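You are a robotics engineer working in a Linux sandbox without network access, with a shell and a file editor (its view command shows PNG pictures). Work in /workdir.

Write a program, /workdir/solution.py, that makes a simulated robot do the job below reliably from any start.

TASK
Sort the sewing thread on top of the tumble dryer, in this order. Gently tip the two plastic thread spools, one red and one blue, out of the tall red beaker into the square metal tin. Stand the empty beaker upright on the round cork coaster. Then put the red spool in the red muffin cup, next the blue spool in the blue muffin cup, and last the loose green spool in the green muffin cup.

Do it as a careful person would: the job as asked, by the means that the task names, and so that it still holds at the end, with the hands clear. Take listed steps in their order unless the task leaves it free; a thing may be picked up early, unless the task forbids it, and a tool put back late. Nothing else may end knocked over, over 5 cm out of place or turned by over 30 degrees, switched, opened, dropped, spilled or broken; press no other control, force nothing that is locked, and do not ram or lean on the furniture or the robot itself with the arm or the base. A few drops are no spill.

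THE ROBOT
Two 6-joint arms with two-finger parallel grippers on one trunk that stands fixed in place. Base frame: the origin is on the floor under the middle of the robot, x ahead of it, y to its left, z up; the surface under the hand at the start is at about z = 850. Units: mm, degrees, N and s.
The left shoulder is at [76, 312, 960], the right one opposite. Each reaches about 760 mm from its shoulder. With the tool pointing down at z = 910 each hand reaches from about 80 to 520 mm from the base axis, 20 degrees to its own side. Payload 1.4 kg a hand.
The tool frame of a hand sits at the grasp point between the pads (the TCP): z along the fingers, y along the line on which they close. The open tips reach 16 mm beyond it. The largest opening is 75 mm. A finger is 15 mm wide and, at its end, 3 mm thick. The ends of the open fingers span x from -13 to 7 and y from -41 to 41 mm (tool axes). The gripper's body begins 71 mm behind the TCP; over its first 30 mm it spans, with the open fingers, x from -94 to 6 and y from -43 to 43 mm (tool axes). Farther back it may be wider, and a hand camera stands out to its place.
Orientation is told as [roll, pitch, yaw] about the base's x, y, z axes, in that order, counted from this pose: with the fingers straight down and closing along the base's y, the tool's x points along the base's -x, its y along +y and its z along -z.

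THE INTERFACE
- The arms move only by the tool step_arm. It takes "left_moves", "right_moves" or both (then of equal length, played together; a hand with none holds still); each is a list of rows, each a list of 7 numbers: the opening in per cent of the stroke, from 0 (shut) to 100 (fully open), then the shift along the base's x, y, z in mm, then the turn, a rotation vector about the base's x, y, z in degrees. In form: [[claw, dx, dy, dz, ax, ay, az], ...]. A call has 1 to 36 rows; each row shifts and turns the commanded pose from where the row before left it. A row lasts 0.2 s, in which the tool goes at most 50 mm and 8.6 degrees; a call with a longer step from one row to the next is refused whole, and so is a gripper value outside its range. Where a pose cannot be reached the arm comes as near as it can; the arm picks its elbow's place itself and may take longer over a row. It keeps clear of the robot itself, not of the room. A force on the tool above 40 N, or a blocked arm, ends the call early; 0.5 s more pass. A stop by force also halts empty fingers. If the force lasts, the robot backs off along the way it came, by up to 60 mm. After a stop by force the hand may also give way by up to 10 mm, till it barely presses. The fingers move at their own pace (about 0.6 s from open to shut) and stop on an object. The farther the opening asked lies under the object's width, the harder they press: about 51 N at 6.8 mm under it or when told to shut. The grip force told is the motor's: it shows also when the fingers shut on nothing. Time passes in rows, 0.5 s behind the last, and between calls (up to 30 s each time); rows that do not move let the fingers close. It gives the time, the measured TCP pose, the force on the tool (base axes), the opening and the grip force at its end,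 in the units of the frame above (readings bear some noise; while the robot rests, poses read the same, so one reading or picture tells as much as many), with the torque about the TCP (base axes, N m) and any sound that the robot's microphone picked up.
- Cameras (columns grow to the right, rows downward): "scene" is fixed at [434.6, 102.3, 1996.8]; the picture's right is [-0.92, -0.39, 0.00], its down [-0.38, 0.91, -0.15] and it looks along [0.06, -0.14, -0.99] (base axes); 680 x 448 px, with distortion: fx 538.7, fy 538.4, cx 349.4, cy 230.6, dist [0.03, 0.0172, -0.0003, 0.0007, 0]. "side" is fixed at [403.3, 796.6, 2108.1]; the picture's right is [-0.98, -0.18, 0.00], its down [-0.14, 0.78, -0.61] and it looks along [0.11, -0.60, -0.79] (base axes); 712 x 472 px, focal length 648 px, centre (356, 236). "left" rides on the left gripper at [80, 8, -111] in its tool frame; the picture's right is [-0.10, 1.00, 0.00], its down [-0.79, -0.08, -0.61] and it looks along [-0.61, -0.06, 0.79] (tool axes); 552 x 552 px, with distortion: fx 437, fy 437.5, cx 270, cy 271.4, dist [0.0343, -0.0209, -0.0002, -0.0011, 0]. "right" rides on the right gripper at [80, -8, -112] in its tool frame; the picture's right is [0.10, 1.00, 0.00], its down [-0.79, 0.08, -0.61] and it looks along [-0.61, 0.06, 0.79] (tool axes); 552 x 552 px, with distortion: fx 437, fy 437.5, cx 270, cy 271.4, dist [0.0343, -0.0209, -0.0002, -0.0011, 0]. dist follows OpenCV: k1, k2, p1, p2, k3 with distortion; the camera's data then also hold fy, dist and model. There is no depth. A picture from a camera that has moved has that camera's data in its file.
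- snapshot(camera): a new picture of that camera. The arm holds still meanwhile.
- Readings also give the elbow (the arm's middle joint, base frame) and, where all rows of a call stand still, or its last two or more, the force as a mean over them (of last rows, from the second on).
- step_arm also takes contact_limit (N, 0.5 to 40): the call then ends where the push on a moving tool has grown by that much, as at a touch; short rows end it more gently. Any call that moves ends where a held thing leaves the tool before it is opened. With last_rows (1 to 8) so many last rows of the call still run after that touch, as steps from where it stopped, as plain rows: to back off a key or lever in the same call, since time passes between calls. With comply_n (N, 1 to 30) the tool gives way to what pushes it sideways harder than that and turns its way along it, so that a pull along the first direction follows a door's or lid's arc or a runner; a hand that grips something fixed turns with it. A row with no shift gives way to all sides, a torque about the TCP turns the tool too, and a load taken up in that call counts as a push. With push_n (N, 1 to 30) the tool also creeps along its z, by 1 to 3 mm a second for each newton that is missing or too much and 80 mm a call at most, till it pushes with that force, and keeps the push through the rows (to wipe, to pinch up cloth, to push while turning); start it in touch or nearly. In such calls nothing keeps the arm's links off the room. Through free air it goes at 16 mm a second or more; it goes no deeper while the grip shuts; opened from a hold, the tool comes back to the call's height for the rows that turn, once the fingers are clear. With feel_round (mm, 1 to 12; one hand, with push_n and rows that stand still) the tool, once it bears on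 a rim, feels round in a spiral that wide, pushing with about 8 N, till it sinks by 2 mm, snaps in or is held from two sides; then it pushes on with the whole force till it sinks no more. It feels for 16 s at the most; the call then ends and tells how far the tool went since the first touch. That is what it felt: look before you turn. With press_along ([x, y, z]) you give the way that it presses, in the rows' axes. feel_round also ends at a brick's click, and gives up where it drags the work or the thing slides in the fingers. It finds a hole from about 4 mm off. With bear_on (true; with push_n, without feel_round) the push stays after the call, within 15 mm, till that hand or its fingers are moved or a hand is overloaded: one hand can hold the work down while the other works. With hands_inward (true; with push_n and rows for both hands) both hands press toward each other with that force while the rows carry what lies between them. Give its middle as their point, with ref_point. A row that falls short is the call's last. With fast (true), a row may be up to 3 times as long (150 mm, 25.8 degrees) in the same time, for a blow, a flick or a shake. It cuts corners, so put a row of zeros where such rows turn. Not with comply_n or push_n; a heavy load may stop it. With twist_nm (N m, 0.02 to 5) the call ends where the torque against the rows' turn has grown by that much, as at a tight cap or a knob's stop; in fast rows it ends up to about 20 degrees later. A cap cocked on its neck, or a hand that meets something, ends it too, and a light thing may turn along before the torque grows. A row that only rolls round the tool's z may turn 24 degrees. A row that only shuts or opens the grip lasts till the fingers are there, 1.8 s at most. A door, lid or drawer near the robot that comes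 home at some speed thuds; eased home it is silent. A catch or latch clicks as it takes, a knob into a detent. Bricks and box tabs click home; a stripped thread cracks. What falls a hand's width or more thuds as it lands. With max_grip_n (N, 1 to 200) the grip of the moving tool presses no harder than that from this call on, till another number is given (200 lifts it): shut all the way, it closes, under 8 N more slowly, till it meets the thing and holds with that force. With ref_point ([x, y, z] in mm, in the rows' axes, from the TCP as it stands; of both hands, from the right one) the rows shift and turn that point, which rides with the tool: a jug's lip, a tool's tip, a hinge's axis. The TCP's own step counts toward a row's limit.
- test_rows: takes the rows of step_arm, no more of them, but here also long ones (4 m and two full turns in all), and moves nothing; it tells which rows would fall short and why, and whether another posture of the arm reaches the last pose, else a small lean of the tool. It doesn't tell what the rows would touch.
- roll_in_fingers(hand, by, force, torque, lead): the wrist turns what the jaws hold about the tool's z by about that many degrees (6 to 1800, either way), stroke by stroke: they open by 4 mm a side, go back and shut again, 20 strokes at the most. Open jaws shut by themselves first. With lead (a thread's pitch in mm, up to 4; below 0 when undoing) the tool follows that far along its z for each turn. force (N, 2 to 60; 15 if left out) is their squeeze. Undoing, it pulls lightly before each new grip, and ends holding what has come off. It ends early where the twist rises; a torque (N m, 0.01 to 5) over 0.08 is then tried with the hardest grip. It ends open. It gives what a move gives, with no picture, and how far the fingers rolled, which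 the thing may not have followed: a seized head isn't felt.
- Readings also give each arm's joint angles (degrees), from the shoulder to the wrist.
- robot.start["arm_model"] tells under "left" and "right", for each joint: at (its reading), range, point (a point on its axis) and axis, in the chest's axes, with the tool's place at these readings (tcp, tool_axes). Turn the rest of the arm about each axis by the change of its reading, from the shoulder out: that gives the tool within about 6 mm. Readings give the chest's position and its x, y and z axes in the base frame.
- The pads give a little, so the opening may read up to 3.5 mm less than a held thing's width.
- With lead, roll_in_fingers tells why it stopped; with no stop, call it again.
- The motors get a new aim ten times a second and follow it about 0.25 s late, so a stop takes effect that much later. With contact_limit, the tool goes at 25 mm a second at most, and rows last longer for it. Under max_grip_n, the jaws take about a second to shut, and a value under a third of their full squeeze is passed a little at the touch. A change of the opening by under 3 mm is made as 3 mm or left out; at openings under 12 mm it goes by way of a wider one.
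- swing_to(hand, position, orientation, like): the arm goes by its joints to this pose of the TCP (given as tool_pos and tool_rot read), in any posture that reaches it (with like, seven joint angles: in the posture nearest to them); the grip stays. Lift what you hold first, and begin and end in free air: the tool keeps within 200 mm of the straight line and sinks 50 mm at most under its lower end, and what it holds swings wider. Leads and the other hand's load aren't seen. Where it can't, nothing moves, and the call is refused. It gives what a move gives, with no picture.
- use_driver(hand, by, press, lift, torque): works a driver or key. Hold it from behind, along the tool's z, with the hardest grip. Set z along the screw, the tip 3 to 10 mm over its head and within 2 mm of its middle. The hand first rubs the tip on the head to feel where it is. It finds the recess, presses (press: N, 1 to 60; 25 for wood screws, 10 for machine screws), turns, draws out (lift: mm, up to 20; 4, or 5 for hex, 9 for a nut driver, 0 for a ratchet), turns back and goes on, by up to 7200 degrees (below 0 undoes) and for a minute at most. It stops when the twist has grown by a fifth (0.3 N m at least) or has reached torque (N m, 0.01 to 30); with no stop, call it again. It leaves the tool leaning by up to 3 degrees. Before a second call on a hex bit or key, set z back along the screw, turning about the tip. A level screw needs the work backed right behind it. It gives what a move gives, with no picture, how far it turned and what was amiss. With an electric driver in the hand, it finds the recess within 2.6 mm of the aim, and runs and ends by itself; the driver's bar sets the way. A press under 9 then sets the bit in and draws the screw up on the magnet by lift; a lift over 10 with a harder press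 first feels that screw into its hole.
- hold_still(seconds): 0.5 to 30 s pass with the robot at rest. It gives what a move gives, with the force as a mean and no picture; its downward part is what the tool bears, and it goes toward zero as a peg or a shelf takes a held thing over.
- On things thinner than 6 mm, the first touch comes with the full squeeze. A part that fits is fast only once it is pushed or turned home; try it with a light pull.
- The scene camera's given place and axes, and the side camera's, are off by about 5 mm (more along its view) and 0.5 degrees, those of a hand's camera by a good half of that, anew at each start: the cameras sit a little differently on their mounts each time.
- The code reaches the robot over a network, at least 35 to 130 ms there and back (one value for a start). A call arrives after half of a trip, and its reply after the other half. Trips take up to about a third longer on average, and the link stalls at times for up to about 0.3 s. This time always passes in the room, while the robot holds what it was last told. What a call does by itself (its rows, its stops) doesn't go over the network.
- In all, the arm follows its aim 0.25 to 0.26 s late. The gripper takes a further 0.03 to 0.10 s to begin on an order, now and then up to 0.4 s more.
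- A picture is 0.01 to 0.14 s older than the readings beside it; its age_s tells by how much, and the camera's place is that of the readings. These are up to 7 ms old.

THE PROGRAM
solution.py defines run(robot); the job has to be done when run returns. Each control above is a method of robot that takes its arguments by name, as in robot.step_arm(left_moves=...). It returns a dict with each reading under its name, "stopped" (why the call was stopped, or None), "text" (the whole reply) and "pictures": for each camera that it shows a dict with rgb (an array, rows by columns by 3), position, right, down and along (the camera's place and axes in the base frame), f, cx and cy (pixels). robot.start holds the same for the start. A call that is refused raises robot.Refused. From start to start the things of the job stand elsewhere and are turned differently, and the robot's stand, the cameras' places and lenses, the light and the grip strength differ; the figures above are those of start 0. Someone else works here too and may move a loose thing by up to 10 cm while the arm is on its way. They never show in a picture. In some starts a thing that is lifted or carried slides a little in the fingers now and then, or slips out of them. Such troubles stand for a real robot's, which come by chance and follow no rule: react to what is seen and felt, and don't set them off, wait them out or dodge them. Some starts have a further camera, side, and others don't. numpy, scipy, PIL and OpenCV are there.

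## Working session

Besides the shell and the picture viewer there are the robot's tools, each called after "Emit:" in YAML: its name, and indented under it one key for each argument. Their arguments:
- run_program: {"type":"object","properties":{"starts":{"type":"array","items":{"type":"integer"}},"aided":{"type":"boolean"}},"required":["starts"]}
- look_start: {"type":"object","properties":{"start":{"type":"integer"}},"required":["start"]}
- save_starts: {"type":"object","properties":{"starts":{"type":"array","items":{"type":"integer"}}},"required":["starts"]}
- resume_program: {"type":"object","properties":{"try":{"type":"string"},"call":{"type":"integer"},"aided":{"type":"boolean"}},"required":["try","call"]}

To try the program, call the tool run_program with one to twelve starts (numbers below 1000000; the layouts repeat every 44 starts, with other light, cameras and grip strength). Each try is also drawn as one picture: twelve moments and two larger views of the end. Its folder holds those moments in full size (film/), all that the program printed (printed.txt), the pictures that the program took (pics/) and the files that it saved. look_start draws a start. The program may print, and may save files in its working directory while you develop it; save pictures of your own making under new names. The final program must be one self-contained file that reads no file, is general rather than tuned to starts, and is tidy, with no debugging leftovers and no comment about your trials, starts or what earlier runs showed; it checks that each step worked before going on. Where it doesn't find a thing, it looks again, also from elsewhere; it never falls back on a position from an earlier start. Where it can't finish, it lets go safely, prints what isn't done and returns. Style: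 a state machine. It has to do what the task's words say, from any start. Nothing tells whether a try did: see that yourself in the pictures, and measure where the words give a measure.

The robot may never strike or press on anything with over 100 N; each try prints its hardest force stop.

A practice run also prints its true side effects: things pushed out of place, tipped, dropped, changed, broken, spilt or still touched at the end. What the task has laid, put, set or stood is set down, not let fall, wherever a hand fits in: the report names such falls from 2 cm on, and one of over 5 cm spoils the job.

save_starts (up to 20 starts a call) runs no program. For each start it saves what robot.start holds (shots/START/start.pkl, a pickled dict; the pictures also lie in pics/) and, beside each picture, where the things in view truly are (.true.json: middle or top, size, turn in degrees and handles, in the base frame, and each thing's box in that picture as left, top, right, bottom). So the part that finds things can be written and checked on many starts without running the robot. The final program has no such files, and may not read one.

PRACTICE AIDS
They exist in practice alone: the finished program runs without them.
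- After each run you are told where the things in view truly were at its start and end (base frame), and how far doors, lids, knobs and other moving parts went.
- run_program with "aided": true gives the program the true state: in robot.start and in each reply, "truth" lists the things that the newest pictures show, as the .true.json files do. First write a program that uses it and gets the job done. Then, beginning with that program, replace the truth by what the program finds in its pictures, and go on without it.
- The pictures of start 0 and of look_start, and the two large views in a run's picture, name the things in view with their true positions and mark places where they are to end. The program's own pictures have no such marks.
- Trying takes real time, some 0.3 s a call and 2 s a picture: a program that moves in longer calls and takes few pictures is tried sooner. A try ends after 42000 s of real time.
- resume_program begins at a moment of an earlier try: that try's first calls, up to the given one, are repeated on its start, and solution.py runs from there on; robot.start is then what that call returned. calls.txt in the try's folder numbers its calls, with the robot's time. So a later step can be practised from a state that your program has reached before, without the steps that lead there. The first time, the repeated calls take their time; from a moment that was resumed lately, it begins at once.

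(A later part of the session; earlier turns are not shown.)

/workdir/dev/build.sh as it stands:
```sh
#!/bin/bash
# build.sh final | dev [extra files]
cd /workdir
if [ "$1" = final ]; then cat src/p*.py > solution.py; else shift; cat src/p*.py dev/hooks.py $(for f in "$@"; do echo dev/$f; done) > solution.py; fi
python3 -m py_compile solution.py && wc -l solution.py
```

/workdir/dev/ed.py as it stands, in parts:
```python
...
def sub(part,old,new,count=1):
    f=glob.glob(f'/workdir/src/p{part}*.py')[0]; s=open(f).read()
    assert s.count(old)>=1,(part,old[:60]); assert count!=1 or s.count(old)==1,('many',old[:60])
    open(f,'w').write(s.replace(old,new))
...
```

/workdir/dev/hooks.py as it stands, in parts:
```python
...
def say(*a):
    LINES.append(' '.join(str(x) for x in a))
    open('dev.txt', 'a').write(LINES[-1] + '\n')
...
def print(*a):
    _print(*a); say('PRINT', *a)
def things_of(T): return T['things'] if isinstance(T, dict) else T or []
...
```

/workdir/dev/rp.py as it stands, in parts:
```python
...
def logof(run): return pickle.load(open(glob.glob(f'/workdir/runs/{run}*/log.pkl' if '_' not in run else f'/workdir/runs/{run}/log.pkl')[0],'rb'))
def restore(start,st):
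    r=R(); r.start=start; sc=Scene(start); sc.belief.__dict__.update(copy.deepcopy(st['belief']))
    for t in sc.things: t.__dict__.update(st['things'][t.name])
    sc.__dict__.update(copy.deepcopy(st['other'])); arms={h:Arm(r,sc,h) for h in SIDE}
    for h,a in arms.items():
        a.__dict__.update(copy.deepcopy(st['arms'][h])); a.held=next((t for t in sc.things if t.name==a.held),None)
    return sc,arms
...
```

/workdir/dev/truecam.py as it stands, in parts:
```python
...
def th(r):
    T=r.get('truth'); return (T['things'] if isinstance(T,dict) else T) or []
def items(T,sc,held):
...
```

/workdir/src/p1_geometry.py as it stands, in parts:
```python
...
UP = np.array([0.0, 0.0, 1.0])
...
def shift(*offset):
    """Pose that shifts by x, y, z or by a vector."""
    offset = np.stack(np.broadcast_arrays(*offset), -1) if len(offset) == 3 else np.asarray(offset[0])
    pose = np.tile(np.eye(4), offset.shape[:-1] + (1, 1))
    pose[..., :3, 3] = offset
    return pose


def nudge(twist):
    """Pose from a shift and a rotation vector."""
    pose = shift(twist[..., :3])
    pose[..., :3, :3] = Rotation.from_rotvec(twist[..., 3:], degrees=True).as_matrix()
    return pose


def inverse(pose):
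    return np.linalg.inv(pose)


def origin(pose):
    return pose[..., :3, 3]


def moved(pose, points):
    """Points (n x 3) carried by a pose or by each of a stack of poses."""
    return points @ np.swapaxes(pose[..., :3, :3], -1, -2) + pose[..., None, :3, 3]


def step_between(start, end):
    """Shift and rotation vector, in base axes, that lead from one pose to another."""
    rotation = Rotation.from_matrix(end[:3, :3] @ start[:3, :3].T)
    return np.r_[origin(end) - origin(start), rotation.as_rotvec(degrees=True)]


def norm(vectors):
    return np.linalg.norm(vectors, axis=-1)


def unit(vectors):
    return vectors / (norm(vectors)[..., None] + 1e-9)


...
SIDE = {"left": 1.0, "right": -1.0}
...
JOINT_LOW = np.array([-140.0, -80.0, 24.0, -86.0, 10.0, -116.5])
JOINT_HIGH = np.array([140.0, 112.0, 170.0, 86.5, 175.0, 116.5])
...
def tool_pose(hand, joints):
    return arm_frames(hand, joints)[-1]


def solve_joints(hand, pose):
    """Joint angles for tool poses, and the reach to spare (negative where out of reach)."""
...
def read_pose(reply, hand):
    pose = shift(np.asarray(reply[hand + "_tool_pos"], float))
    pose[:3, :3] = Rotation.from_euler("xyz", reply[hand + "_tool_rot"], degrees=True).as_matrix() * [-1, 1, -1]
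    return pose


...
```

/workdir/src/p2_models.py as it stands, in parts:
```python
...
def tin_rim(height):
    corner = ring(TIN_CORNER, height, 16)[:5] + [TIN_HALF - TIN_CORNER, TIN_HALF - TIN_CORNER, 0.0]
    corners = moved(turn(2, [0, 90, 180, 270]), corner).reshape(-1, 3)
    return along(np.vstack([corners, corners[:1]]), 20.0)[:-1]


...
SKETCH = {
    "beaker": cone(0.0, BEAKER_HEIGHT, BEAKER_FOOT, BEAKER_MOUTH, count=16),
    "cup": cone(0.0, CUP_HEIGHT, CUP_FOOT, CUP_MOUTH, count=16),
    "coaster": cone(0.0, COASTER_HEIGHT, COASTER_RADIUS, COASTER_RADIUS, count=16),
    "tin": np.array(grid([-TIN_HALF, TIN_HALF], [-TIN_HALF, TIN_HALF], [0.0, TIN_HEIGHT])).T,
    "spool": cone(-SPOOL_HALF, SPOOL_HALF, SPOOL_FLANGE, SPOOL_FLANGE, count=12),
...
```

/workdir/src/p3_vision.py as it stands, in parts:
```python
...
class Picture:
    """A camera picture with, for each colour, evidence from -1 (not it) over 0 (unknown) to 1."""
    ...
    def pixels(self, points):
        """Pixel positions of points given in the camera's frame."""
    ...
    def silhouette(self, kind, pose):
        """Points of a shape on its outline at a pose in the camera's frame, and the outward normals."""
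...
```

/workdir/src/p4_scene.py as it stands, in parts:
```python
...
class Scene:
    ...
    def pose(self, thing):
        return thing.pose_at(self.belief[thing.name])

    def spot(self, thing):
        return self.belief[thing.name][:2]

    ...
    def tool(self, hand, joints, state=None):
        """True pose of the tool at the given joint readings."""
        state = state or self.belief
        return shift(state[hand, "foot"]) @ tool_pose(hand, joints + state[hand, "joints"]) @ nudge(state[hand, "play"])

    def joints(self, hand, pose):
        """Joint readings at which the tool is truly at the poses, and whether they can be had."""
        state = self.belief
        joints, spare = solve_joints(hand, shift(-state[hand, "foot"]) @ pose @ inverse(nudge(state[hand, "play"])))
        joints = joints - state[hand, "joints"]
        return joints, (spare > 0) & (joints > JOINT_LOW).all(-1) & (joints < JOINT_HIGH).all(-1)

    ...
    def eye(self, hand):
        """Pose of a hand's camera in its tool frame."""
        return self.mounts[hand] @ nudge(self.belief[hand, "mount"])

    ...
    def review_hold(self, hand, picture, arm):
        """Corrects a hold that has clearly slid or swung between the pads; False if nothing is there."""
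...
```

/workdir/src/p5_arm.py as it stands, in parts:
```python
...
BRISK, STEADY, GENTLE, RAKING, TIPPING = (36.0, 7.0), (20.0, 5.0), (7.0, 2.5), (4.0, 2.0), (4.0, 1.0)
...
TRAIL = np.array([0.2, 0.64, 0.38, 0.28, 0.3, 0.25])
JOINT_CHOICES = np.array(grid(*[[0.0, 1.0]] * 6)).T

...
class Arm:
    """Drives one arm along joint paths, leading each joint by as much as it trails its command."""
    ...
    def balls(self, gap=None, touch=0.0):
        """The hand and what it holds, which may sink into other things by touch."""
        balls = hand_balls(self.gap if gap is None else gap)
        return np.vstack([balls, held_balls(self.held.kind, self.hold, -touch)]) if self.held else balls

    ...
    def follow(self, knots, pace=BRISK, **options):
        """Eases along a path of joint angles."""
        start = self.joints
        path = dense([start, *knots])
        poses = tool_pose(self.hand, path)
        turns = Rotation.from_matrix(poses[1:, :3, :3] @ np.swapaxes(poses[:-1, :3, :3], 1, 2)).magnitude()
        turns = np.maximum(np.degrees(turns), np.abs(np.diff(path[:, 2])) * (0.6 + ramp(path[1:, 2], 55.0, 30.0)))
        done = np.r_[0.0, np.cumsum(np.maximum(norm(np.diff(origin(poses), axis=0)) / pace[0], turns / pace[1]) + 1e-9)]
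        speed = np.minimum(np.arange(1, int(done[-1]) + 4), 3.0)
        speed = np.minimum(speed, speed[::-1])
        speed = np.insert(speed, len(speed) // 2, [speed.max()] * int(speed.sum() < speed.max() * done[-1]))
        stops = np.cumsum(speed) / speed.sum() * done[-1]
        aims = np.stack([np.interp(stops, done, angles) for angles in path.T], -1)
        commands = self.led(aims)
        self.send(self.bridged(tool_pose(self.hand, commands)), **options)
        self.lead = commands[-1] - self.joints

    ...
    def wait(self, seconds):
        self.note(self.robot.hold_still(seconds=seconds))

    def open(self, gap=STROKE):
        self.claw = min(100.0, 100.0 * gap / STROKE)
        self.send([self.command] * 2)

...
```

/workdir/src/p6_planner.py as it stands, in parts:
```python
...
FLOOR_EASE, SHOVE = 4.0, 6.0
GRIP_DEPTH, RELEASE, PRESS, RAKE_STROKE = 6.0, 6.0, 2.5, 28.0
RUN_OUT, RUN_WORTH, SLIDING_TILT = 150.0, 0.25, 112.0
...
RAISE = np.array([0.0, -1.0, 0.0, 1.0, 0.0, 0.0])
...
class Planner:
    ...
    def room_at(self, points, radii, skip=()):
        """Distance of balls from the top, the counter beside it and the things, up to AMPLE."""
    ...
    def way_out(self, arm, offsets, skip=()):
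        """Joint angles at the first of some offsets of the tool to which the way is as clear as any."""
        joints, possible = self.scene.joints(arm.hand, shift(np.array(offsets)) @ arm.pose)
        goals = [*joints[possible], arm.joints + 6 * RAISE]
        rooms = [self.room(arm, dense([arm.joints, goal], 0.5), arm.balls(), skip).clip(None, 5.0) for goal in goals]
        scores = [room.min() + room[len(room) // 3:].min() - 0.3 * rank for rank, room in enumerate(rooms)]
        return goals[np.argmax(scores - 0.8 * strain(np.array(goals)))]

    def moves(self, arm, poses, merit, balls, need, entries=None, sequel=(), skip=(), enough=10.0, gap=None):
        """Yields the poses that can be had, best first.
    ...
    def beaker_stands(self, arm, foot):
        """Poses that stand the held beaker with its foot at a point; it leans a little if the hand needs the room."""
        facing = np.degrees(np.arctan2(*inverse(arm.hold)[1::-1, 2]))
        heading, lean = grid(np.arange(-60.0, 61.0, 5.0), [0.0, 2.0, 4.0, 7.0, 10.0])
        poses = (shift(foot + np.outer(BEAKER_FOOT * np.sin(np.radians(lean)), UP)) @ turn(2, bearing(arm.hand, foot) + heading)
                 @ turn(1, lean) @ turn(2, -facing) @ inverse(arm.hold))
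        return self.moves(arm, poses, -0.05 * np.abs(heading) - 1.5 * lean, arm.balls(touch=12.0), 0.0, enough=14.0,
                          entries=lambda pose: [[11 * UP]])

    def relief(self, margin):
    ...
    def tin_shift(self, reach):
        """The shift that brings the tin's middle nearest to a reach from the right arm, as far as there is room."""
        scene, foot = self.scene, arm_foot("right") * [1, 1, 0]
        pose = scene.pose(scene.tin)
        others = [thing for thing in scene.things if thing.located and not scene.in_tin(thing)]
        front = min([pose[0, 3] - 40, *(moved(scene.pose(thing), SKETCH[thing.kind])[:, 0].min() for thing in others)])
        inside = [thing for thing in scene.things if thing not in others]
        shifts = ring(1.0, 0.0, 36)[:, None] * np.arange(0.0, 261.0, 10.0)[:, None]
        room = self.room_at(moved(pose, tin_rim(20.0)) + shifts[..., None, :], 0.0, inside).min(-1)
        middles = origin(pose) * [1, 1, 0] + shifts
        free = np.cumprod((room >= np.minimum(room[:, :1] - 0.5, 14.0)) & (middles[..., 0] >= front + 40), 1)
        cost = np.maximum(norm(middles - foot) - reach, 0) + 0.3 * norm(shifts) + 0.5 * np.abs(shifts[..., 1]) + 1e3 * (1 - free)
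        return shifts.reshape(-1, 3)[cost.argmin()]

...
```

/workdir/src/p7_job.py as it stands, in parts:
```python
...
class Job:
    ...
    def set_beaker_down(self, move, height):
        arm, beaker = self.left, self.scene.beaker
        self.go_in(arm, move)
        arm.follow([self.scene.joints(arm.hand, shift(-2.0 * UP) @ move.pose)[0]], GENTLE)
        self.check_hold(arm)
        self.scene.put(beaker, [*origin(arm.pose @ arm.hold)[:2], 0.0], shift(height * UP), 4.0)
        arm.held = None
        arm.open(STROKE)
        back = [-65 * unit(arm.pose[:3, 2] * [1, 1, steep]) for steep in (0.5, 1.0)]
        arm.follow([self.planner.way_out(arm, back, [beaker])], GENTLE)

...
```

```bash
cd /workdir/dev && cat settletest.py | head -30; grep -n "^1[34][0-9]" ../runs/013_start82/calls.txt | cut -c1-100 | head -20; cat > ringtest.py <<'E'


def run(robot):
    sc = None
    class S: pass
    arm = Arm(robot, S(), "right"); arm.claw = 0.0
    def sample(tag, n):
        out = []
        for _ in range(n):
            r = robot.snapshot(camera="right"); p = Picture(r["pictures"]["right"])
            T = [np.array(t["centre"]) for t in things_of(r.get("truth")) if "spool" in t["name"] and t["centre"][2] > 890]
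            out.append("%.0f/%s" % (p.told_pose[2, 3], "%.0f" % T[0][2] if T else "-"))
        say(tag, *out)
    home = np.array([-36., -36.0, 120.4, 57.8, 90, 0]); home = arm.joints.copy()
    def go(tag, knots, pace):
        try: arm.follow(knots, pace)
        except Setback as e: say("stop", str(e)[:60])
        say(tag, "J", arm.joints); sample("   ", 10); arm.wait(1.0); say("   rest", arm.joints); sample("   ", 1)
    far = np.array([6.7, 60.0, 31.6, 7.1, 87.2, 17.7])
    go("steady", [far], STEADY)
    arm.follow([home], STEADY)
    go("slow", [far], (10.0, 2.5))
    arm.follow([home], STEADY)
    go("steady steep", [np.array([6.7, 55.0, 31.6, 37.1, 87.2, 17.7])], STEADY)
    arm.follow([home], STEADY)
    go("steady J3 45", [np.array([6.7, 53.0, 45., 0.1, 87.2, 17.7])], STEADY)
E
cd .. && dev/build.sh dev ringtest.py
```

```text
def trial(self):
    rng=np.random.default_rng(1); arm=self.right
    for h,a in self.arms.items():
        pose = read_pose(self.robot.start, h); rises = np.linspace(0.0, max(TOP + 150.0 - pose[2, 3], 0.0), 6)[1:]
        a.follow(solve_joints(h, shift(rises[:, None] * UP) @ pose)[0], STEADY); self.park(a)
    k=0
    while k<12:
        p=np.array([rng.uniform(430,600),rng.uniform(-300,20),950.]); P=shift(p)@aim(bearing('right',p)+rng.uniform(-40,40),rng.uniform(42,70))
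        q,ok=self.scene.joints('right',shift(np.outer([48,22,0],UP))@P)
        if not ok.all(): continue
        k+=1; arm.follow([q[0]]); o=[]
        for j,w in zip(q,(5.,2.,1.5)):
            n=self.robot.n; arm.follow([j],GENTLE); e=lambda: step_between(tool_pose('right',j),tool_pose('right',arm.joints)); E=[norm(e()[:3])]
            for _ in range(3):
                m=self.robot.n; arm.settle(j,w,1)
                if self.robot.n==m: break
                E.append(norm(e()[:3]))
            o.append(np.array(E))
        say('J3 %.0f/%.0f'%(q[0,2],q[2,2]),*o,e())
    self.park(arm)
Job.run=trial
130:130 212.6 s snapshot
131:131 216.0 s step_arm
132:132 216.1 s snapshot
133:133 216.3 s snapshot
134:134 217.2 s step_arm
135:135 218.3 s hold_still
136:136 219.1 s swing_to
137:137 220.2 s hold_still
138:138 223.2 s step_arm
139:139 229.4 s step_arm
140:140 230.2 s swing_to
141:141 230.3 s snapshot
142:142 230.4 s snapshot
143:143 230.6 s snapshot
144:144 230.8 s snapshot
145:145 237.8 s step_arm
146:146 239.3 s step_arm
147:147 241.8 s step_arm
148:148 242.9 s hold_still
149:149 243.7 s swing_to
2013 solution.py
```

Emit:
resume_program:
  try: "013_start82"
  call: 140
  aided: true

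```text
start 82: the program ran to its end; ended at 293 s after 56 calls; force stops 1, the hardest at 40 N; side effects: thread spool is still touched; picture: runs/014_start82/film.png
truly, at the start (base frame, mm): plastic beaker middle [749.0, 267.0, 915.0], turned -141.0 degrees; square cake tin middle [610.0, 44.0, 875.0], turned -170.0 degrees; coaster middle [520.0, 245.0, 852.0], turned 107.0 degrees; thread spool middle [759.0, 275.0, 875.0], turned -147.0 degrees; silicone muffin cup middle [582.0, -140.0, 866.0], turned 0.0 degrees; silicone muffin cup middle [692.0, -138.0, 866.0], turned -105.0 degrees; thread spool middle [647.0, -243.0, 870.0], turned 17.0 degrees; silicone muffin cup middle [818.0, -188.0, 866.0], turned -139.0 degrees; tumble dryer water tank middle [418.0, 218.0, 768.0], slid to 0.0 (shut 0.0, open 200.0); tumble dryer start button middle [344.0, -225.0, 760.0], slid to -0.0 (shut 0.0, open 2.0); washing machine soap drawer middle [447.0, -404.0, 770.0], slid to 0.0 (shut 0.0, open 200.0); tumble dryer program dial middle [336.0, 35.0, 776.0], turned to -0.0 degrees (shut 0.0, open 315.0); tumble dryer power button middle [344.0, -120.0, 760.0], slid to -0.0 (shut 0.0, open 2.0); gym towel middle [590.0, -460.0, 856.0], its own corners [[802.0, -537.0, 853.0], [802.0, -530.0, 859.0], [381.0, -530.0, 859.0], [381.0, -534.0, 853.0]], 52% lying open; washing machine program dial middle [356.0, -585.0, 776.0], turned to -0.0 degrees (shut 0.0, open 315.0); linen napkin middle [521.0, 571.0, 914.0], its own corners [[363.0, 394.0, 916.0], [686.0, 415.0, 915.0], [672.0, 737.0, 917.0], [349.0, 717.0, 915.0]], 100% lying open
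truly, at the end (base frame, mm): plastic beaker middle [515.0, 245.0, 920.0], turned -168.0 degrees; square cake tin middle [610.0, 44.0, 875.0], turned -171.0 degrees; coaster middle [520.0, 245.0, 852.0], turned 107.0 degrees; thread spool middle [582.0, -141.0, 873.0], turned 136.0 degrees; silicone muffin cup middle [582.0, -140.0, 866.0], turned 0.0 degrees; thread spool middle [690.0, -139.0, 875.0], turned 115.0 degrees; silicone muffin cup middle [688.0, -138.0, 866.0], turned -101.0 degrees; thread spool middle [783.0, -189.0, 1027.0], turned 49.0 degrees; silicone muffin cup middle [824.0, -187.0, 866.0], turned -139.0 degrees; tumble dryer water tank middle [418.0, 218.0, 768.0], slid to 0.0 (shut 0.0, open 200.0); gym towel middle [590.0, -460.0, 856.0], its own corners [[802.0, -537.0, 853.0], [802.0, -530.0, 859.0], [381.0, -530.0, 859.0], [381.0, -534.0, 853.0]], 52% lying open; tumble dryer program dial middle [336.0, 35.0, 776.0], turned to -0.0 degrees (shut 0.0, open 315.0); linen napkin middle [521.0, 571.0, 914.0], its own corners [[363.0, 394.0, 916.0], [686.0, 415.0, 915.0], [672.0, 737.0, 917.0], [349.0, 717.0, 915.0]], 100% lying open
truly, parts that move: tumble dryer water tank slides from 0 (shut) to 200 (open) mm: 0 at the start, 0 to 0 on the way, 0 at the end; tumble dryer start button slides from 0 (shut) to 2 (open) mm: -0 at the start, -0 to -0 on the way, -0 at the end; washing machine soap drawer slides from 0 (shut) to 200 (open) mm: 0 at the start, 0 to 0 on the way, 0 at the end; tumble dryer program dial turns from 0 (shut) to 315 (open) degrees: -0 at the start, -0 to -0 on the way, -0 at the end; tumble dryer power button slides from 0 (shut) to 2 (open) mm: -0 at the start, -0 to -0 on the way, -0 at the end; washing machine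 program dial turns from 0 (shut) to 315 (open) degrees: -0 at the start, -0 to -0 on the way, -0 at the end; laundry cabinet right drawer slides from 0 (shut) to 370 (open) mm: 0 at the start, 0 to 0 on the way, 0 at the end; iron heat dial turns from 0 (shut) to 270 (open) degrees: 0 at the start, 0 to 0 on the way, 0 at the end
```

```bash
cd /workdir && grep -v "^      true" runs/014_start82/dev.txt | cut -c1-200
```

```text
steady J [ 6.7 59.1 34.2  4.5 87.2 17.6]
    1003/964 1003/970 1003/974 1003/979 1003/983 1003/987 1003/992 1003/997 1003/1001 1003/1005
   rest [ 6.7 59.1 33.6  5.1 87.2 17.7]
    1006/1023
slow J [ 6.8 61.9 32.6  7.6 87.3 17.3]
    982/982 982/986 982/988 982/988 982/988 982/988 982/988 982/988 982/988 982/988
   rest [ 6.8 61.7 32.5  7.5 87.4 17.3]
    983/989
stop the right arm stopped: stopped in row 27 (right hand): the a
steady steep J [ 6.8 55.3 30.8 36.7 87.2 17.4]
    1017/935 1018/940 1018/943 1018/946 1018/950 1018/953 1018/957 1018/960 1018/964 1018/967
   rest [ 6.8 55.1 31.5 36.4 87.1 17.3]
    1014/972
steady J3 45 J [ 6.8 53.2 45.2 -0.2 87.2 18. ]
    1006/1021 1007/1022 1009/1026 1011/1027 1011/1027 1011/1027 1011/1027 1011/1027 1011/1027 1011/1027
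   rest [ 6.8 53.  44.4 -0.4 87.2 18. ]
    1011/1027
```

```bash
cd /workdir/dev && sed -n '/^def arm_frames/,$p' ../src/p1_geometry.py | head -75; cat > lag.py <<'E'
from rp import *
np.set_printoptions(suppress=True,precision=1,linewidth=220)
def paths(run,h,ns,C=None):
    start,L=logof(run); out={}
    if C is None: C=read_pose(start,h)
    for l in L:
        if l[0]=='look': C=l[4]['arms'][h]['command'].copy()
        if l[0]=='state': C=l[3]['arms'][h]['command'].copy()
        if l[0]=='call' and h+'_moves' in l[3]:
            Q=[C]
            for row in l[3][h+'_moves']:
                P=nudge(np.array(row[1:]))@C; P[:3,3]=origin(C)+row[1:4]; C=P; Q.append(C)
            out[l[1]]=solve_joints(h,np.array(Q))[0]
    return out
A=paths('013_start82','right',0); B=paths('014_start82','right',0); print({k:len(v) for k,v in B.items()})
ks=list(B)
cases=[(A[131],-31),(A[145],-67),(A[158],-19),(B[ks[0]],-59)]
foot=np.array([25.5,0.4,-6.2])
def jac(q):
    P=tool_pose('right',q); return np.array([step_between(P,X) for X in tool_pose('right',q+.01*np.eye(6))]).T/.01
def delta(q,lam):
    J=jac(q); W=np.diag([1,1,1,3,3,3.]); J=W@J
    return np.linalg.solve(J.T@J+lam*np.eye(6),J.T@np.r_[foot,0,0,0])
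for lam in (0,.02,.05,.1):
  for r in (2.5,3,4,5,6):
    o=[]
    for Q,_ in cases:
        t=np.arange(0,(len(Q)-1)*.2+.5,.05); q=np.stack([np.interp(t-.25,np.arange(len(Q))*.2,a) for a in Q.T],-1); d=delta(q[0],lam)
        for x in q: D=delta(x,lam); d=d+np.clip(D-d,-r*.05,r*.05)
        o.append(origin(tool_pose('right',x+d)-tool_pose('right',x+D))[2])
    print(lam,r,np.array(o),D)
E
python3 lag.py
```

```text
def arm_frames(hand, joints):
    """Poses of the shoulder, elbow, forearm's end, wrist and TCP."""
    side, q = SIDE[hand], np.moveaxis(np.asarray(joints, float), -1, 0)
    shoulder = shift(arm_foot(hand)) @ turn(2, -side * q[0]) @ shift(20.0, 0.0, 0.0) @ turn(1, q[1])
    elbow = shoulder @ shift(0.0, 0.0, UPPER_ARM) @ turn(1, q[2] - FOREARM_BEND)
    forearm = elbow @ shift(0.0, 0.0, FOREARM) @ turn(1, q[3] + FOREARM_BEND)
    wrist = forearm @ shift(0.0, 0.0, WRIST_LINK) @ turn(0, side * (90.0 - q[4]))
    return shoulder, elbow, forearm, wrist, wrist @ turn(2, -side * q[5]) @ WRIST_TO_TCP


def tool_pose(hand, joints):
    return arm_frames(hand, joints)[-1]


def solve_joints(hand, pose):
    """Joint angles for tool poses, and the reach to spare (negative where out of reach)."""
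    side = SIDE[hand]
    wrist = origin(pose @ inverse(WRIST_TO_TCP)) - arm_foot(hand)
    heading = np.degrees(np.arctan2(wrist[..., 1], wrist[..., 0]))
    in_plane = turn(2, -heading) @ pose
    pitch = np.degrees(np.arctan2(in_plane[..., 0, 2], in_plane[..., 2, 2])) % 360
    yaw = -np.degrees(np.arcsin(np.clip(in_plane[..., 1, 2], -1, 1)))
    rolled = turn(0, -yaw) @ turn(1, -pitch) @ in_plane
    roll = np.degrees(np.arctan2(rolled[..., 1, 0], rolled[..., 0, 0]))
    out = norm(wrist[..., :2]) - 20.0 - WRIST_LINK * np.sin(np.radians(pitch))
    up = wrist[..., 2] - WRIST_LINK * np.cos(np.radians(pitch))
    span = np.hypot(out, up)
    bend = np.arccos(np.clip((span**2 - UPPER_ARM**2 - FOREARM**2) / (2 * UPPER_ARM * FOREARM), -1, 1))
    lean = np.arctan2(out, up) - np.arctan2(FOREARM * np.sin(bend), UPPER_ARM + FOREARM * np.cos(bend))
    second, third = np.degrees(lean), np.degrees(bend) + FOREARM_BEND
    joints = [-side * heading, second, third, pitch - second - third, 90.0 - side * yaw, -side * roll]
    return np.stack(joints, -1), UPPER_ARM + FOREARM - span


def read_pose(reply, hand):
    pose = shift(np.asarray(reply[hand + "_tool_pos"], float))
    pose[:3, :3] = Rotation.from_euler("xyz", reply[hand + "_tool_rot"], degrees=True).as_matrix() * [-1, 1, -1]
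    return pose


def read_joints(reply, hand):
    """The six joint angles, refined within their rounding by the finer reading of the tool."""
    rounded = np.delete(np.asarray(reply[hand + "_joint angles"], float), 2)
    return np.clip(solve_joints(hand, read_pose(reply, hand))[0], rounded - 0.06, rounded + 0.06)


def strain(joints):
    """How near a posture is to the joints' limits and to a stretched elbow; 0 when at ease."""
    limits = ramp(np.minimum(joints - JOINT_LOW, JOINT_HIGH - joints), 6.0, 0.0)
    return limits.sum(-1) + np.interp(joints[..., 2], [JOINT_LOW[2], EASY_ELBOW + 2, 48.0], [5.0, 1.2, 0.0])


def bearing(hand, spot):
    """Heading from an arm's foot to a spot."""
    return np.degrees(np.arctan2(spot[1] - arm_foot(hand)[1], spot[0] - arm_foot(hand)[0]))Traceback (most recent call last):
  File "/workdir/dev/lag.py", line 15, in <module>
    A=paths('013_start82','right',0); B=paths('014_start82','right',0); print({k:len(v) for k,v in B.items()})
                                        ~~~~~^^^^^^^^^^^^^^^^^^^^^^^^^
  File "/workdir/dev/lag.py", line 4, in paths
    start,L=logof(run); out={}
            ~~~~~^^^^^
  File "/workdir/dev/rp.py", line 4, in logof
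    def logof(run): return pickle.load(open(glob.glob(f'/workdir/runs/{run}*/log.pkl' if '_' not in run else f'/workdir/runs/{run}/log.pkl')[0],'rb'))
                                            ~~~~~~~~~~~~~~~~~~~~~~~~~~~~~~~~~~~~~~~~~~~~~~~~~~~~~~~~~~~~~~~~~~~~~~~~~~~~~~~~~~~~~~~~~~~~~~~~^^^
IndexError: list index out of range
```

```bash
cd /workdir/dev && grep -n "FOREARM_BEND\b.*=\|UPPER_ARM.*=\|JOINT_LOW =\|JOINT_HIGH =\|JOINT_LOW,\? .*=" ../src/p1_geometry.py | head; python3 - <<'E'
s=open('lag.py').read()
s=s.replace("B=paths('014_start82','right',0); print({k:len(v) for k,v in B.items()})\nks=list(B)","""
start,L=logof('013_start82'); r140=next(l for l in L if l[0]=='call' and l[1]==140)[4]
def plan(goal,pace):
    r=R(); r.start=r140; a=Arm(r,None,'right'); got=[]; a.send=lambda poses: got.extend(poses); a.follow([np.array(goal)],pace); return solve_joints('right',np.array([a.command]+got))[0]
""").replace("(B[ks[0]],-59)]","(plan([6.7,60,31.6,7.1,87.2,17.7],STEADY),-59),(plan([6.7,60,31.6,7.1,87.2,17.7],(10,2.5)),-6),(plan([6.7,53,45,.1,87.2,17.7],STEADY),-6)]; print([c[1] for c in cases])")
open('lag.py','w').write(s)
E
python3 lag.py
```

```text
106:UPPER_ARM, FOREARM, FOREARM_BEND, WRIST_LINK = 264.0, 252.24, 13.76, 74.0
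108:JOINT_LOW = np.array([-140.0, -80.0, 24.0, -86.0, 10.0, -116.5])
109:JOINT_HIGH = np.array([140.0, 112.0, 170.0, 86.5, 175.0, 116.5])
[-31, -67, -19, -59, -6, -6]
0 2.5 [-52.  -63.6 -57.7 -57.9 -61.3 -41.2] [ -0.3  10.4 -17.8   7.4  -0.3  -0. ]
0 3 [-60.7 -65.4 -57.4 -60.3 -63.4 -33.6] [ -0.3  10.4 -17.8   7.4  -0.3  -0. ]
0 4 [-70.1 -68.7 -46.4 -64.7 -63.4 -16.7] [ -0.3  10.4 -17.8   7.4  -0.3  -0. ]
0 5 [-54.4 -71.5 -30.9 -68.6 -46.1  -3.3] [ -0.3  10.4 -17.8   7.4  -0.3  -0. ]
0 6 [-36.3 -73.9 -17.  -72.1 -29.5   0. ] [ -0.3  10.4 -17.8   7.4  -0.3  -0. ]
0.02 2.5 [-51.7 -62.1 -55.9 -57.  -58.4 -37.7] [ -0.3  10.2 -17.2   6.9  -0.3  -0. ]
0.02 3 [-59.4 -63.4 -55.2 -58.9 -59.6 -29.4] [ -0.3  10.2 -17.2   6.9  -0.3  -0. ]
0.02 4 [-49.3 -65.8 -40.4 -62.6 -43.  -12.6] [ -0.3  10.2 -17.2   6.9  -0.3  -0. ]
0.02 5 [-30.6 -67.7 -24.2 -65.7 -24.7   0. ] [ -0.3  10.2 -17.2   6.9  -0.3  -0. ]
0.02 6 [-13.2 -57.3 -10.8 -57.   -9.4   0. ] [ -0.3  10.2 -17.2   6.9  -0.3  -0. ]
0.05 2.5 [-50.  -59.5 -53.2 -54.9 -51.8 -33. ] [ -0.3   9.8 -16.3   6.2  -0.2  -0. ]
0.05 3 [-42.4 -60.1 -48.1 -56.3 -39.1 -23.2] [ -0.3   9.8 -16.3   6.2  -0.2  -0. ]
0.05 4 [-23.3 -61.  -31.  -58.7 -18.4  -7.3] [ -0.3   9.8 -16.3   6.2  -0.2  -0. ]
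0.05 5 [ -5.7 -45.2 -15.6 -44.7  -2.2   0. ] [ -0.3   9.8 -16.3   6.2  -0.2  -0. ]
0.05 6 [  0.  -30.5  -3.1 -30.5   0.    0. ] [ -0.3   9.8 -16.3   6.2  -0.2  -0. ]
0.1 2.5 [-24.3 -54.3 -46.1 -50.8 -21.8 -24.3] [ -0.3   9.2 -15.    5.1  -0.2   0. ]
0.1 3 [-14.6 -49.8 -36.6 -48.2 -10.7 -14.9] [ -0.3   9.2 -15.    5.1  -0.2   0. ]
0.1 4 [  0.  -30.  -18.4 -29.6   0.   -0.3] [ -0.3   9.2 -15.    5.1  -0.2   0. ]
0.1 5 [  0.  -14.3  -4.5 -14.6   0.    0. ] [ -0.3   9.2 -15.    5.1  -0.2   0. ]
0.1 6 [ 0.  -1.4  0.  -2.1  0.   0. ] [ -0.3   9.2 -15.    5.1  -0.2   0. ]
```

```bash
cd /workdir/dev && cat ed.py && python3 - <<'E'
from ed import *
sub('p5','''        done = np.r_[0.0, np.cumsum(np.maximum(norm(np.diff(origin(poses), axis=0)) / pace[0], turns / pace[1]) + 1e-9)]
''','''        nudged = shift(0.1 * self.scene.belief[self.hand, "foot"]) @ poses
        errors = 10 * (solve_joints(self.hand, nudged)[0] - solve_joints(self.hand, poses)[0])
        rows = [norm(np.diff(origin(poses), axis=0)) / pace[0], turns / pace[1], np.abs(np.diff(errors, axis=0)).max(-1) / CREEP]
        done = np.r_[0.0, np.cumsum(np.max(rows, 0).clip(1e-9, 2.0))]
''')
sub('p5','''JOINT_CHOICES =''','''# The joints' errors change with the posture, most where the elbow is stretched or folded, and the
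# true arm keeps up with that by only so many degrees in a row.
CREEP = 0.85
JOINT_CHOICES =''')
sub('p6','''        goals = [*joints[possible], arm.joints + 6 * RAISE]
''','''        reared = np.clip(arm.joints + np.outer(np.arange(2.0, 31.0), RAISE), np.minimum(JOINT_LOW, arm.joints),
                         np.maximum(JOINT_HIGH, arm.joints))
        gone = norm(origin(self.scene.tool(arm.hand, reared) - arm.pose))
        goals = [*joints[possible], reared[np.abs(gone - norm(offsets[0])).argmin()]]
''')
sub('p6','''        return self.moves(arm, poses, -0.05 * np.abs(heading) - 1.5 * lean, arm.balls(touch=12.0), 0.0, enough=14.0,
                          entries=lambda pose: [[11 * UP]])
''','''        can_leave = self.scene.joints(arm.hand, shift(-LEAVE * unit(poses[:, :3, 2] * [1, 1, 0.5])) @ poses)[1]
        return self.moves(arm, poses, 6.0 * can_leave - 0.05 * np.abs(heading) - 1.5 * lean, arm.balls(touch=12.0), 0.0,
                          enough=14.0, entries=lambda pose: [[11 * UP]])
''')
sub('p6','GRIP_DEPTH, RELEASE, PRESS, RAKE_STROKE = 6.0, 6.0, 2.5, 28.0','GRIP_DEPTH, RELEASE, LEAVE, PRESS, RAKE_STROKE = 6.0, 6.0, 68.0, 2.5, 28.0')
sub('p7','back = [-65 * unit','back = [-LEAVE * unit')
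sub('p6','''        inside = [thing for thing in scene.things if thing not in others]
''','')
sub('p6','''        room = self.room_at(moved(pose, tin_rim(20.0)) + shifts[..., None, :], 0.0, inside).min(-1)
''','''        rim = (moved(pose, tin_rim(0.0)) + shifts[..., None, :])[..., :2]
        gaps = [norm(rim - scene.spot(thing)) - norm(moved(scene.pose(thing), SKETCH[thing.kind])[:, :2] - scene.spot(thing)).max()
                for thing in others]
        room = np.min([scene.counter_edge - rim[..., 1], *gaps], 0).min(-1)
''')
E
grep -n "def tin_rim" -A8 ../src/p2_models.py; grep -n "tin_rim" ../src/*.py; cat > holds.py <<'E'
from rp import *
from truecam import th
np.set_printoptions(suppress=True,precision=1,linewidth=220)
E0={'beaker':[],'spool':[]}
for run in sys.argv[1:]:
    start,L=logof(run); calls={c[1]:c for c in L if c[0]=='call'}; H={}
    for l in L:
        if l[0]!='look' or l[2] not in SIDE or not l[3]['arms'][l[2]]['held']: continue
        h=l[2]; sc,arms=restore(start,l[4]); a=arms[h]; name=l[3]['arms'][h]['held']
        if not a.held or a.joints[2]<40: continue
        first=name not in H or H[name][1]<l[1]-30 and 'spool' in name
        if first: H[name]=(l[3]['arms'][h]['hold'],l[1])
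        k=a.held.kind; P=sc.tool(h,sc.last_joints[h]); mid=np.array([[0,0,65. if k=='beaker' else 0]])
        c=min((np.array(t['centre']) for t in th(calls[l[1]][4]) if k in t['name']),key=lambda c:norm(c-origin(P)),default=None)
        if c is None or norm(c-origin(P))>60: continue
        t=moved(inverse(P),c[None])[0]; a.hold=H[name][0]; e0=moved(a.hold,mid)[0]-t; h0=a.hold
        ok=sc.review_hold(h,Picture(calls[l[1]][4]['pictures'][h]),a); e1=moved(a.hold,mid)[0]-t
        E0[k].append((norm(e0),norm(e1)))
        if a.hold is not h0 or not ok or norm(e0)>8: print(run[4:],l[1],name[:5],ok,'before',e0,'after',e1,'turn %.0f'%step_between(h0,a.hold)[4])
for k,v in E0.items(): print(k,len(v),np.percentile(v,[50,90],0).T)
E
python3 holds.py 013_start{44,46,48,55,58,67,82,83}
```

```text
import glob
def sub(part,old,new,count=1):
    f=glob.glob(f'/workdir/src/p{part}*.py')[0]; s=open(f).read()
    assert s.count(old)>=1,(part,old[:60]); assert count!=1 or s.count(old)==1,('many',old[:60])
    open(f,'w').write(s.replace(old,new))
def between(part,a,b,new):
    f=glob.glob(f'/workdir/src/p{part}*.py')[0]; s=open(f).read()
    assert s.count(a)==1,(a,s.count(a)); i=s.index(a); j=s.index(b,i+len(a)) if b else len(s)
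    open(f,'w').write(s[:i]+new+s[j:])
21:def tin_rim(height):
22-    corner = ring(TIN_CORNER, height, 16)[:5] + [TIN_HALF - TIN_CORNER, TIN_HALF - TIN_CORNER, 0.0]
23-    corners = moved(turn(2, [0, 90, 180, 270]), corner).reshape(-1, 3)
24-    return along(np.vstack([corners, corners[:1]]), 20.0)[:-1]
25-
26-
27-# Each shape is a union of convex parts. A spool's origin is its middle, the others' their foot.
28-PARTS = {
29-    "beaker": [cone(0.0, BEAKER_HEIGHT, BEAKER_FOOT, BEAKER_MOUTH, rings=6)],
../src/p2_models.py:21:def tin_rim(height):
../src/p2_models.py:32:    "tin": [np.vstack([tin_rim(0.0), tin_rim(TIN_HEIGHT)])],
../src/p2_models.py:48:    "tin": np.vstack([tin_rim(3.0), tin_rim(28.0), tin_rim(TIN_HEIGHT)]),
../src/p6_planner.py:239:        room = self.room_at(moved(pose, tin_rim(20.0)) + shifts[..., None, :], 0.0, inside).min(-1)
start44 43 beake True before [-1.   2.6 -1. ] after [-3.7  2.5  4.6] turn 1
start44 45 beake True before [ 1.8  3.  -1.8] after [-0.9  2.9  3. ] turn -0
start44 54 beake True before [ 1.2 -0.2 -2.9] after [-1.6 -0.4  2.4] turn -0
start44 60 beake True before [ 3.1  0.4 -2. ] after [0.3 0.2 3.1] turn -0
start44 72 beake True before [ 0.9  1.1 -3.1] after [-2.   0.9  2.6] turn -0
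start44 78 beake True before [ 1.7  2.5 -1.5] after [-1.2  2.4  4. ] turn -0
start44 87 beake True before [ 2.7  0.9 -2.6] after [5.7 1.  3.2] turn -6
start44 176 beake True before [ 2.2 -0.1  3.5] after [-1.7  0.4  4.9] turn 4
start44 178 beake True before [ 3.8 -0.5  2.8] after [ 5.3 -0.   7.5] turn 2
start46 65 beake True before [-0.6 -0.1  2.5] after [-2.3 -0.1  6.8] turn 1
start48 20 beake True before [-0.8  0.7 -2.1] after [-2.6  0.   4.3] turn 0
start48 22 beake True before [-1.   1.1 -3.1] after [-2.7  0.5  3. ] turn 0
start48 33 beake True before [ 0.5 -0.9 -3.1] after [ 5.4 -1.3  2.5] turn -6
start55 35 beake True before [-0.5  2.8 -4. ] after [-2.1  2.7  1.8] turn -0
start55 37 beake True before [ 1.3  0.8 -4.8] after [-0.1  0.4  1.6] turn -0
start55 138 blue  True before [-1.5 -4.1 -2.5] after [-0.3 -5.  -2.8] turn -15
start55 160 green True before [ 0.7  0.7 -0.6] after [-5.5  1.  12.3] turn 11
start58 23 beake True before [-0.   2.4 -2.1] after [-2.2  2.4  3.5] turn -0
start58 25 beake True before [ 1.3  0.3 -5.2] after [-0.8  0.3 -0.1] turn -0
start58 37 beake True before [ 0.7  1.4 -3.7] after [-1.1  1.3  0.6] turn -1
start67 38 beake True before [-1.2  3.7 -2.9] after [-2.7  3.1  4.9] turn -0
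start67 40 beake True before [ 0.4 -0.9 -3.6] after [-1.1 -1.1  2.8] turn 0
start67 43 beake True before [ 0.2  0.7 -2.1] after [-1.   0.4  3.3] turn -0
start67 53 beake True before [ 0.6 -2.3 -4.1] after [-0.6 -2.4  1.4] turn -1
start67 80 beake True before [-6.  -1.2 -2.4] after [-1.1 -1.4  2.7] turn 2
start67 159 green True before [-0.1 -1.3  3.3] after [ 1.  -1.2  8.8] turn -25
start82 20 beake True before [-0.8  2.9 -2.5] after [-3.8  2.6  2.1] turn -0
start82 22 beake True before [ 1.9  2.8 -1.1] after [-1.2  2.6  2.8] turn -0
start82 33 beake True before [ 1.5 -0.3 -2.4] after [ 2.6 -0.5  4.3] turn -2
start82 130 green True before [-4.3  0.4  1.6] after [-5.1  0.6 11.1] turn 18
start82 144 green True before [-2.  -0.4  2.5] after [-3.5 -0.8  9.8] turn 11
start82 157 green True before [-3.8 -0.2  3.5] after [-3.6 -0.6  7.4] turn 11
start82 159 green True before [-14.4 -14.9  10.3] after [-13.4 -15.3  12.6] turn 14
start83 20 beake True before [-5.   1.9 -5.6] after [-2.6  2.7  4.1] turn -2
start83 22 beake True before [-2.3  1.3 -5.7] after [-1.8  1.2  3.2] turn 1
start83 24 beake True before [-1.4  2.1 -4.4] after [-1.1  2.1  4.3] turn 1
start83 33 beake True before [-2.  -0.  -6.2] after [-1.  -0.1  3.2] turn 0
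start83 39 beake True before [-0.4  0.  -8.5] after [-1.3 -0.5  3. ] turn -2
start83 41 beake True before [ 0.1 -0.1 -6.6] after [-0.2 -0.7  4.2] turn -5
start83 51 beake True before [  2.2  -0.4 -11. ] after [-0.8 -1.4  2.6] turn -5
start83 57 beake True before [  1.9   0.8 -11. ] after [-0.8 -0.1  2.5] turn -6
start83 69 beake True before [  3.8   0.6 -11.4] after [-1.5 -0.7  3.8] turn -8
start83 117 red s True before [ 3.2 -4.4 -3.4] after [ 0.2 -4.3  1.5] turn 5
start83 119 red s True before [ 1.1 -2.7 -3.1] after [-1.4 -2.6  0.3] turn 4
beaker 41 [[3.9 7.7]
 [4.  6.4]]
spool 41 [[3.4 5.8]
 [3.8 9. ]]Traceback (most recent call last):
  File "<stdin>", line 2, in <module>
  File "/workdir/dev/ed.py", line 3, in sub
    f=glob.glob(f'/workdir/src/p{part}*.py')[0]; s=open(f).read()
      ~~~~~~~~~~~~~~~~~~~~~~~~~~~~~~~~~~~~~~^^^
IndexError: list index out of range
```

```bash
cd /workdir/dev && python3 - <<'E'
from ed import *
sub(5,'''        done = np.r_[0.0, np.cumsum(np.maximum(norm(np.diff(origin(poses), axis=0)) / pace[0], turns / pace[1]) + 1e-9)]
''','''        nudged = shift(0.1 * self.scene.belief[self.hand, "foot"]) @ poses
        errors = 10 * (solve_joints(self.hand, nudged)[0] - solve_joints(self.hand, poses)[0])
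        rows = [norm(np.diff(origin(poses), axis=0)) / pace[0], turns / pace[1], np.abs(np.diff(errors, axis=0)).max(-1) / CREEP]
        done = np.r_[0.0, np.cumsum(np.max(rows, 0).clip(1e-9, 2.0))]
''')
sub(5,'''JOINT_CHOICES =''','''# The joints' errors change with the posture, most where the elbow is stretched or folded, and the
# true arm keeps up with that by only so many degrees in a row.
CREEP = 0.85
JOINT_CHOICES =''')
sub(6,'''        goals = [*joints[possible], arm.joints + 6 * RAISE]
''','''        reared = np.clip(arm.joints + np.outer(np.arange(2.0, 31.0), RAISE), np.minimum(JOINT_LOW, arm.joints),
                         np.maximum(JOINT_HIGH, arm.joints))
        gone = norm(origin(self.scene.tool(arm.hand, reared) - arm.pose))
        goals = [*joints[possible], reared[np.abs(gone - norm(offsets[0])).argmin()]]
''')
sub(6,'''        return self.moves(arm, poses, -0.05 * np.abs(heading) - 1.5 * lean, arm.balls(touch=12.0), 0.0, enough=14.0,
                          entries=lambda pose: [[11 * UP]])
''','''        can_leave = self.scene.joints(arm.hand, shift(-LEAVE * unit(poses[:, :3, 2] * [1, 1, 0.5])) @ poses)[1]
        return self.moves(arm, poses, 6.0 * can_leave - 0.05 * np.abs(heading) - 1.5 * lean, arm.balls(touch=12.0), 0.0,
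                          enough=14.0, entries=lambda pose: [[11 * UP]])
''')
sub(6,'GRIP_DEPTH, RELEASE, PRESS, RAKE_STROKE = 6.0, 6.0, 2.5, 28.0','GRIP_DEPTH, RELEASE, LEAVE, PRESS, RAKE_STROKE = 6.0, 6.0, 68.0, 2.5, 28.0')
sub(7,'back = [-65 * unit','back = [-LEAVE * unit')
sub(6,'''        inside = [thing for thing in scene.things if thing not in others]
''','')
sub(6,'''        room = self.room_at(moved(pose, tin_rim(20.0)) + shifts[..., None, :], 0.0, inside).min(-1)
''','''        rim = (moved(pose, tin_rim(0.0)) + shifts[..., None, :])[..., :2]
        gaps = [norm(rim - scene.spot(thing)) - norm(moved(scene.pose(thing), SKETCH[thing.kind])[:, :2] - scene.spot(thing)).max()
                for thing in others]
        room = np.min([scene.counter_edge - rim[..., 1], *gaps], 0).min(-1)
''')
E
sed -n '/    def edges/,$p' ../src/p3_vision.py; grep -n "def robot_fit\|def robust_fit" -A22 ../src/p1_geometry.py
```

```text
    def edges(self, evidence, kind, pixels, normals, reach):
        """Along each outward normal, the spot where the evidence ends, and whether there is one."""
        offsets = np.arange(-round(reach) - 5, round(reach) + 6.0)
        values = sample(evidence, pixels[:, None] + normals[:, None] * offsets[:, None])
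        windows = np.lib.stride_tricks.sliding_window_view(values, 4, 1)
        inner, outer, shown = windows[:, :-7].mean(-1), windows[:, 7:].mean(-1), (windows != 0).all(-1)
        contrast = np.minimum(inner, np.maximum(-outer, (0.45 - 0.5 * outer) * shown[:, 7:] * (kind == "spool")))
        if kind in DARK_KINDS:
            contrast = (inner - outer) / 2 * ramp(inner, -0.4, 0.8) * (outer < 0.7) * shown[:, :-7] * shown[:, 7:]
        offsets = offsets[5:-5]
        merit = np.minimum(contrast, 0.6) + 0.15 * (values[:, 4:-6] - values[:, 6:-4] - np.abs(offsets) / reach)
        best = merit.argmax(1)
        offset = offsets[best]
        for _ in range(2):
            across = offset[:, None] + np.arange(-3.5, 3.6, 0.5)
            light = sample(self.rgb, pixels[:, None] + normals[:, None] * across[..., None]) ** 2.2
            behind = light[:, -2:].mean(1, keepdims=True)
            step = light[:, :2].mean(1, keepdims=True) - behind
            shade = unit(behind + 300.0) * (kind not in DARK_KINDS)
            hue = step - 0.9 * (step * shade).sum(-1, keepdims=True) * shade
            share = ((light - behind) * hue).sum(-1) / ((step * hue).sum(-1) + 1e-6)
            offset = offset - 3.75 + 0.5 * share.clip(0, 1).sum(1)
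        return pixels + normals * offset[:, None], contrast[np.arange(len(best)), best] > 0.3

    def silhouette(self, kind, pose):
        """Points of a shape on its outline at a pose in the camera's frame, and the outward normals."""
        hulls = []
        for part in PARTS[kind]:
            part = part[in_front(moved(pose, part))]
            if len(part) < 4:
                return np.zeros((0, 3)), np.zeros((0, 2))
            pixels = self.pixels(moved(pose, part)).astype(np.float32)
            order = cv2.convexHull(pixels, returnPoints=False)[:, 0]
            hulls.append((part[order], pixels[order]))
        points, normals = [], []
        for corners, pixels in hulls:
            ahead = np.roll(pixels, -1, 0) - pixels
            ends = np.r_[0.0, np.cumsum(norm(ahead))]
            stops = np.arange(0.0, ends[-1] - 1e-3, np.clip(ends[-1] / 60, 3.0, 10.0))
            side = np.searchsorted(ends, stops, "right") - 1
            share = ((stops - ends[side]) / norm(ahead)[side])[:, None]
            free = np.array([all(cv2.pointPolygonTest(other, tuple(spot.tolist()), True) < -0.5
                                 for _, other in hulls if other is not pixels)
                             for spot in pixels[side] + ahead[side] * share], bool)
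            points.append((corners[side] * (1 - share) + np.roll(corners, -1, 0)[side] * share)[free])
            normals.append(unit(ahead[side, ::-1] * [1, -1])[free])
        return np.vstack(points), np.vstack(normals)

    def misses(self, poses, trace):
        """Pixels by which a traced outline is missed at each pose in the camera's frame."""
        return ((self.pixels(moved(poses, trace.points)) - trace.pixels) * trace.normals).sum(-1)

    def trace(self, evidence, kind, outline, pose, freedom, reach):
        """Fits an outline (a function of the pose) to the picture; None if too little of it shows."""
        twist = np.zeros(6)
        for stage in (reach, 0.6 * reach, 0.35 * reach, 0.2 * reach, 0.0):
            stage = max(stage, 2.5)
            points, normals = outline(pose @ nudge(twist))
            if len(points) < 10:
                return None
            expected = self.pixels(moved(pose @ nudge(twist), points))
            pixels, found = self.edges(evidence, kind, expected, normals, stage)
            if found.sum() < 8:
                return None
            trace = Trace(points[found], pixels[found], normals[found], 0.0, 0.0, 0.0, pose)
            information = np.diag(np.asarray(freedom, float) ** -2) * max(1.0, found.sum() / 15)
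            twist = robust_fit(lambda twists: self.misses(pose @ nudge(twists), trace) * 3 / stage,
                               np.zeros(6), information, rounds=6)[0]
        pose = pose @ nudge(twist)
        noise = np.hypot(0.8, (0.9 if kind == "spool" else 0.3) * self.focal[0] / np.median(moved(pose, points)[:, 2]))
        good = np.abs(self.misses(pose, trace)) < 1.2 * noise
        if good.sum() < 8:
            return None
        inner, outer = (sample(evidence, (expected + side * normals)[:, None])[:, 0] for side in (-3, 3))
        shown = (np.abs(inner) > 0.2) & (np.abs(outer) > 0.2) & ((inner < 0.5) | (outer < 0.5) | (kind not in DARK_KINDS))
        weight = np.sqrt(min(1.0, 12 / good.sum())) / noise
        support = good.sum() / max(shown.sum(), good.sum(), 12)
        return Trace(trace.points[good], trace.pixels[good], trace.normals[good], weight, support,
                     good.sum() / len(points), pose)
```

```bash
cd /workdir/dev && cat > hv.py <<'E'
from rp import *
ims=[]
for a in sys.argv[1:]:
    run,n=a.split(':'); n=int(n); start,L=logof(run); l=next(l for l in L if l[0]=='look' and l[1]==n); rep=next(c for c in L if c[0]=='call' and c[1]==n)[4]
    sc,arms=restore(start,l[3]); pic=Picture(rep['pictures'][l[2]]); arm=arms[l[2]]; view=inverse(sc.eye(l[2])); h0=arm.hold
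    T=[]; tr=pic.trace
    def t(*a,**k): T.append(tr(*a,**k)); return T[-1]
    pic.trace=t; sc.review_hold(l[2],pic,arm); K=3
    im=cv2.resize((255*(rep['pictures'][l[2]]['rgb']/255.)**.6).astype(np.uint8),None,fx=K,fy=K)
    for H,c in((h0,(255,0,255)),(arm.hold,(255,255,0))):
        for p in pic.pixels(moved(view@H,pic.silhouette(arm.held.kind,view@H)[0])): cv2.circle(im,tuple(((p+.5)*K).astype(int).tolist()),2,c,-1)
    if T[-1]:
        for p in T[-1].pixels: cv2.circle(im,tuple(((p+.5)*K).astype(int).tolist()),2,(255,0,0),-1)
        print(a,len(T),T[-1].support,T[-1].share,step_between(h0,arm.hold).round(1))
    ims.append(im[110*K:330*K,190*K:340*K])
Image=__import__('PIL.Image').Image; Image.fromarray(np.hstack(ims)).save('z.png')
E
python3 hv.py 013_start82:130 013_start55:160 013_start67:159
```

```text
013_start82:130 1 1.0 0.5714285714285714 [-0.1  0.1  8.2 -0.1 18.8  0.1]
013_start55:160 1 1.0 0.3238095238095238 [-3.1  0.3  4.8  0.2  0.8 -0.2]
013_start67:159 1 1.0 0.5783132530120482 [  1.2   0.1   5.5  -0.4 -25.3   0.1]
```

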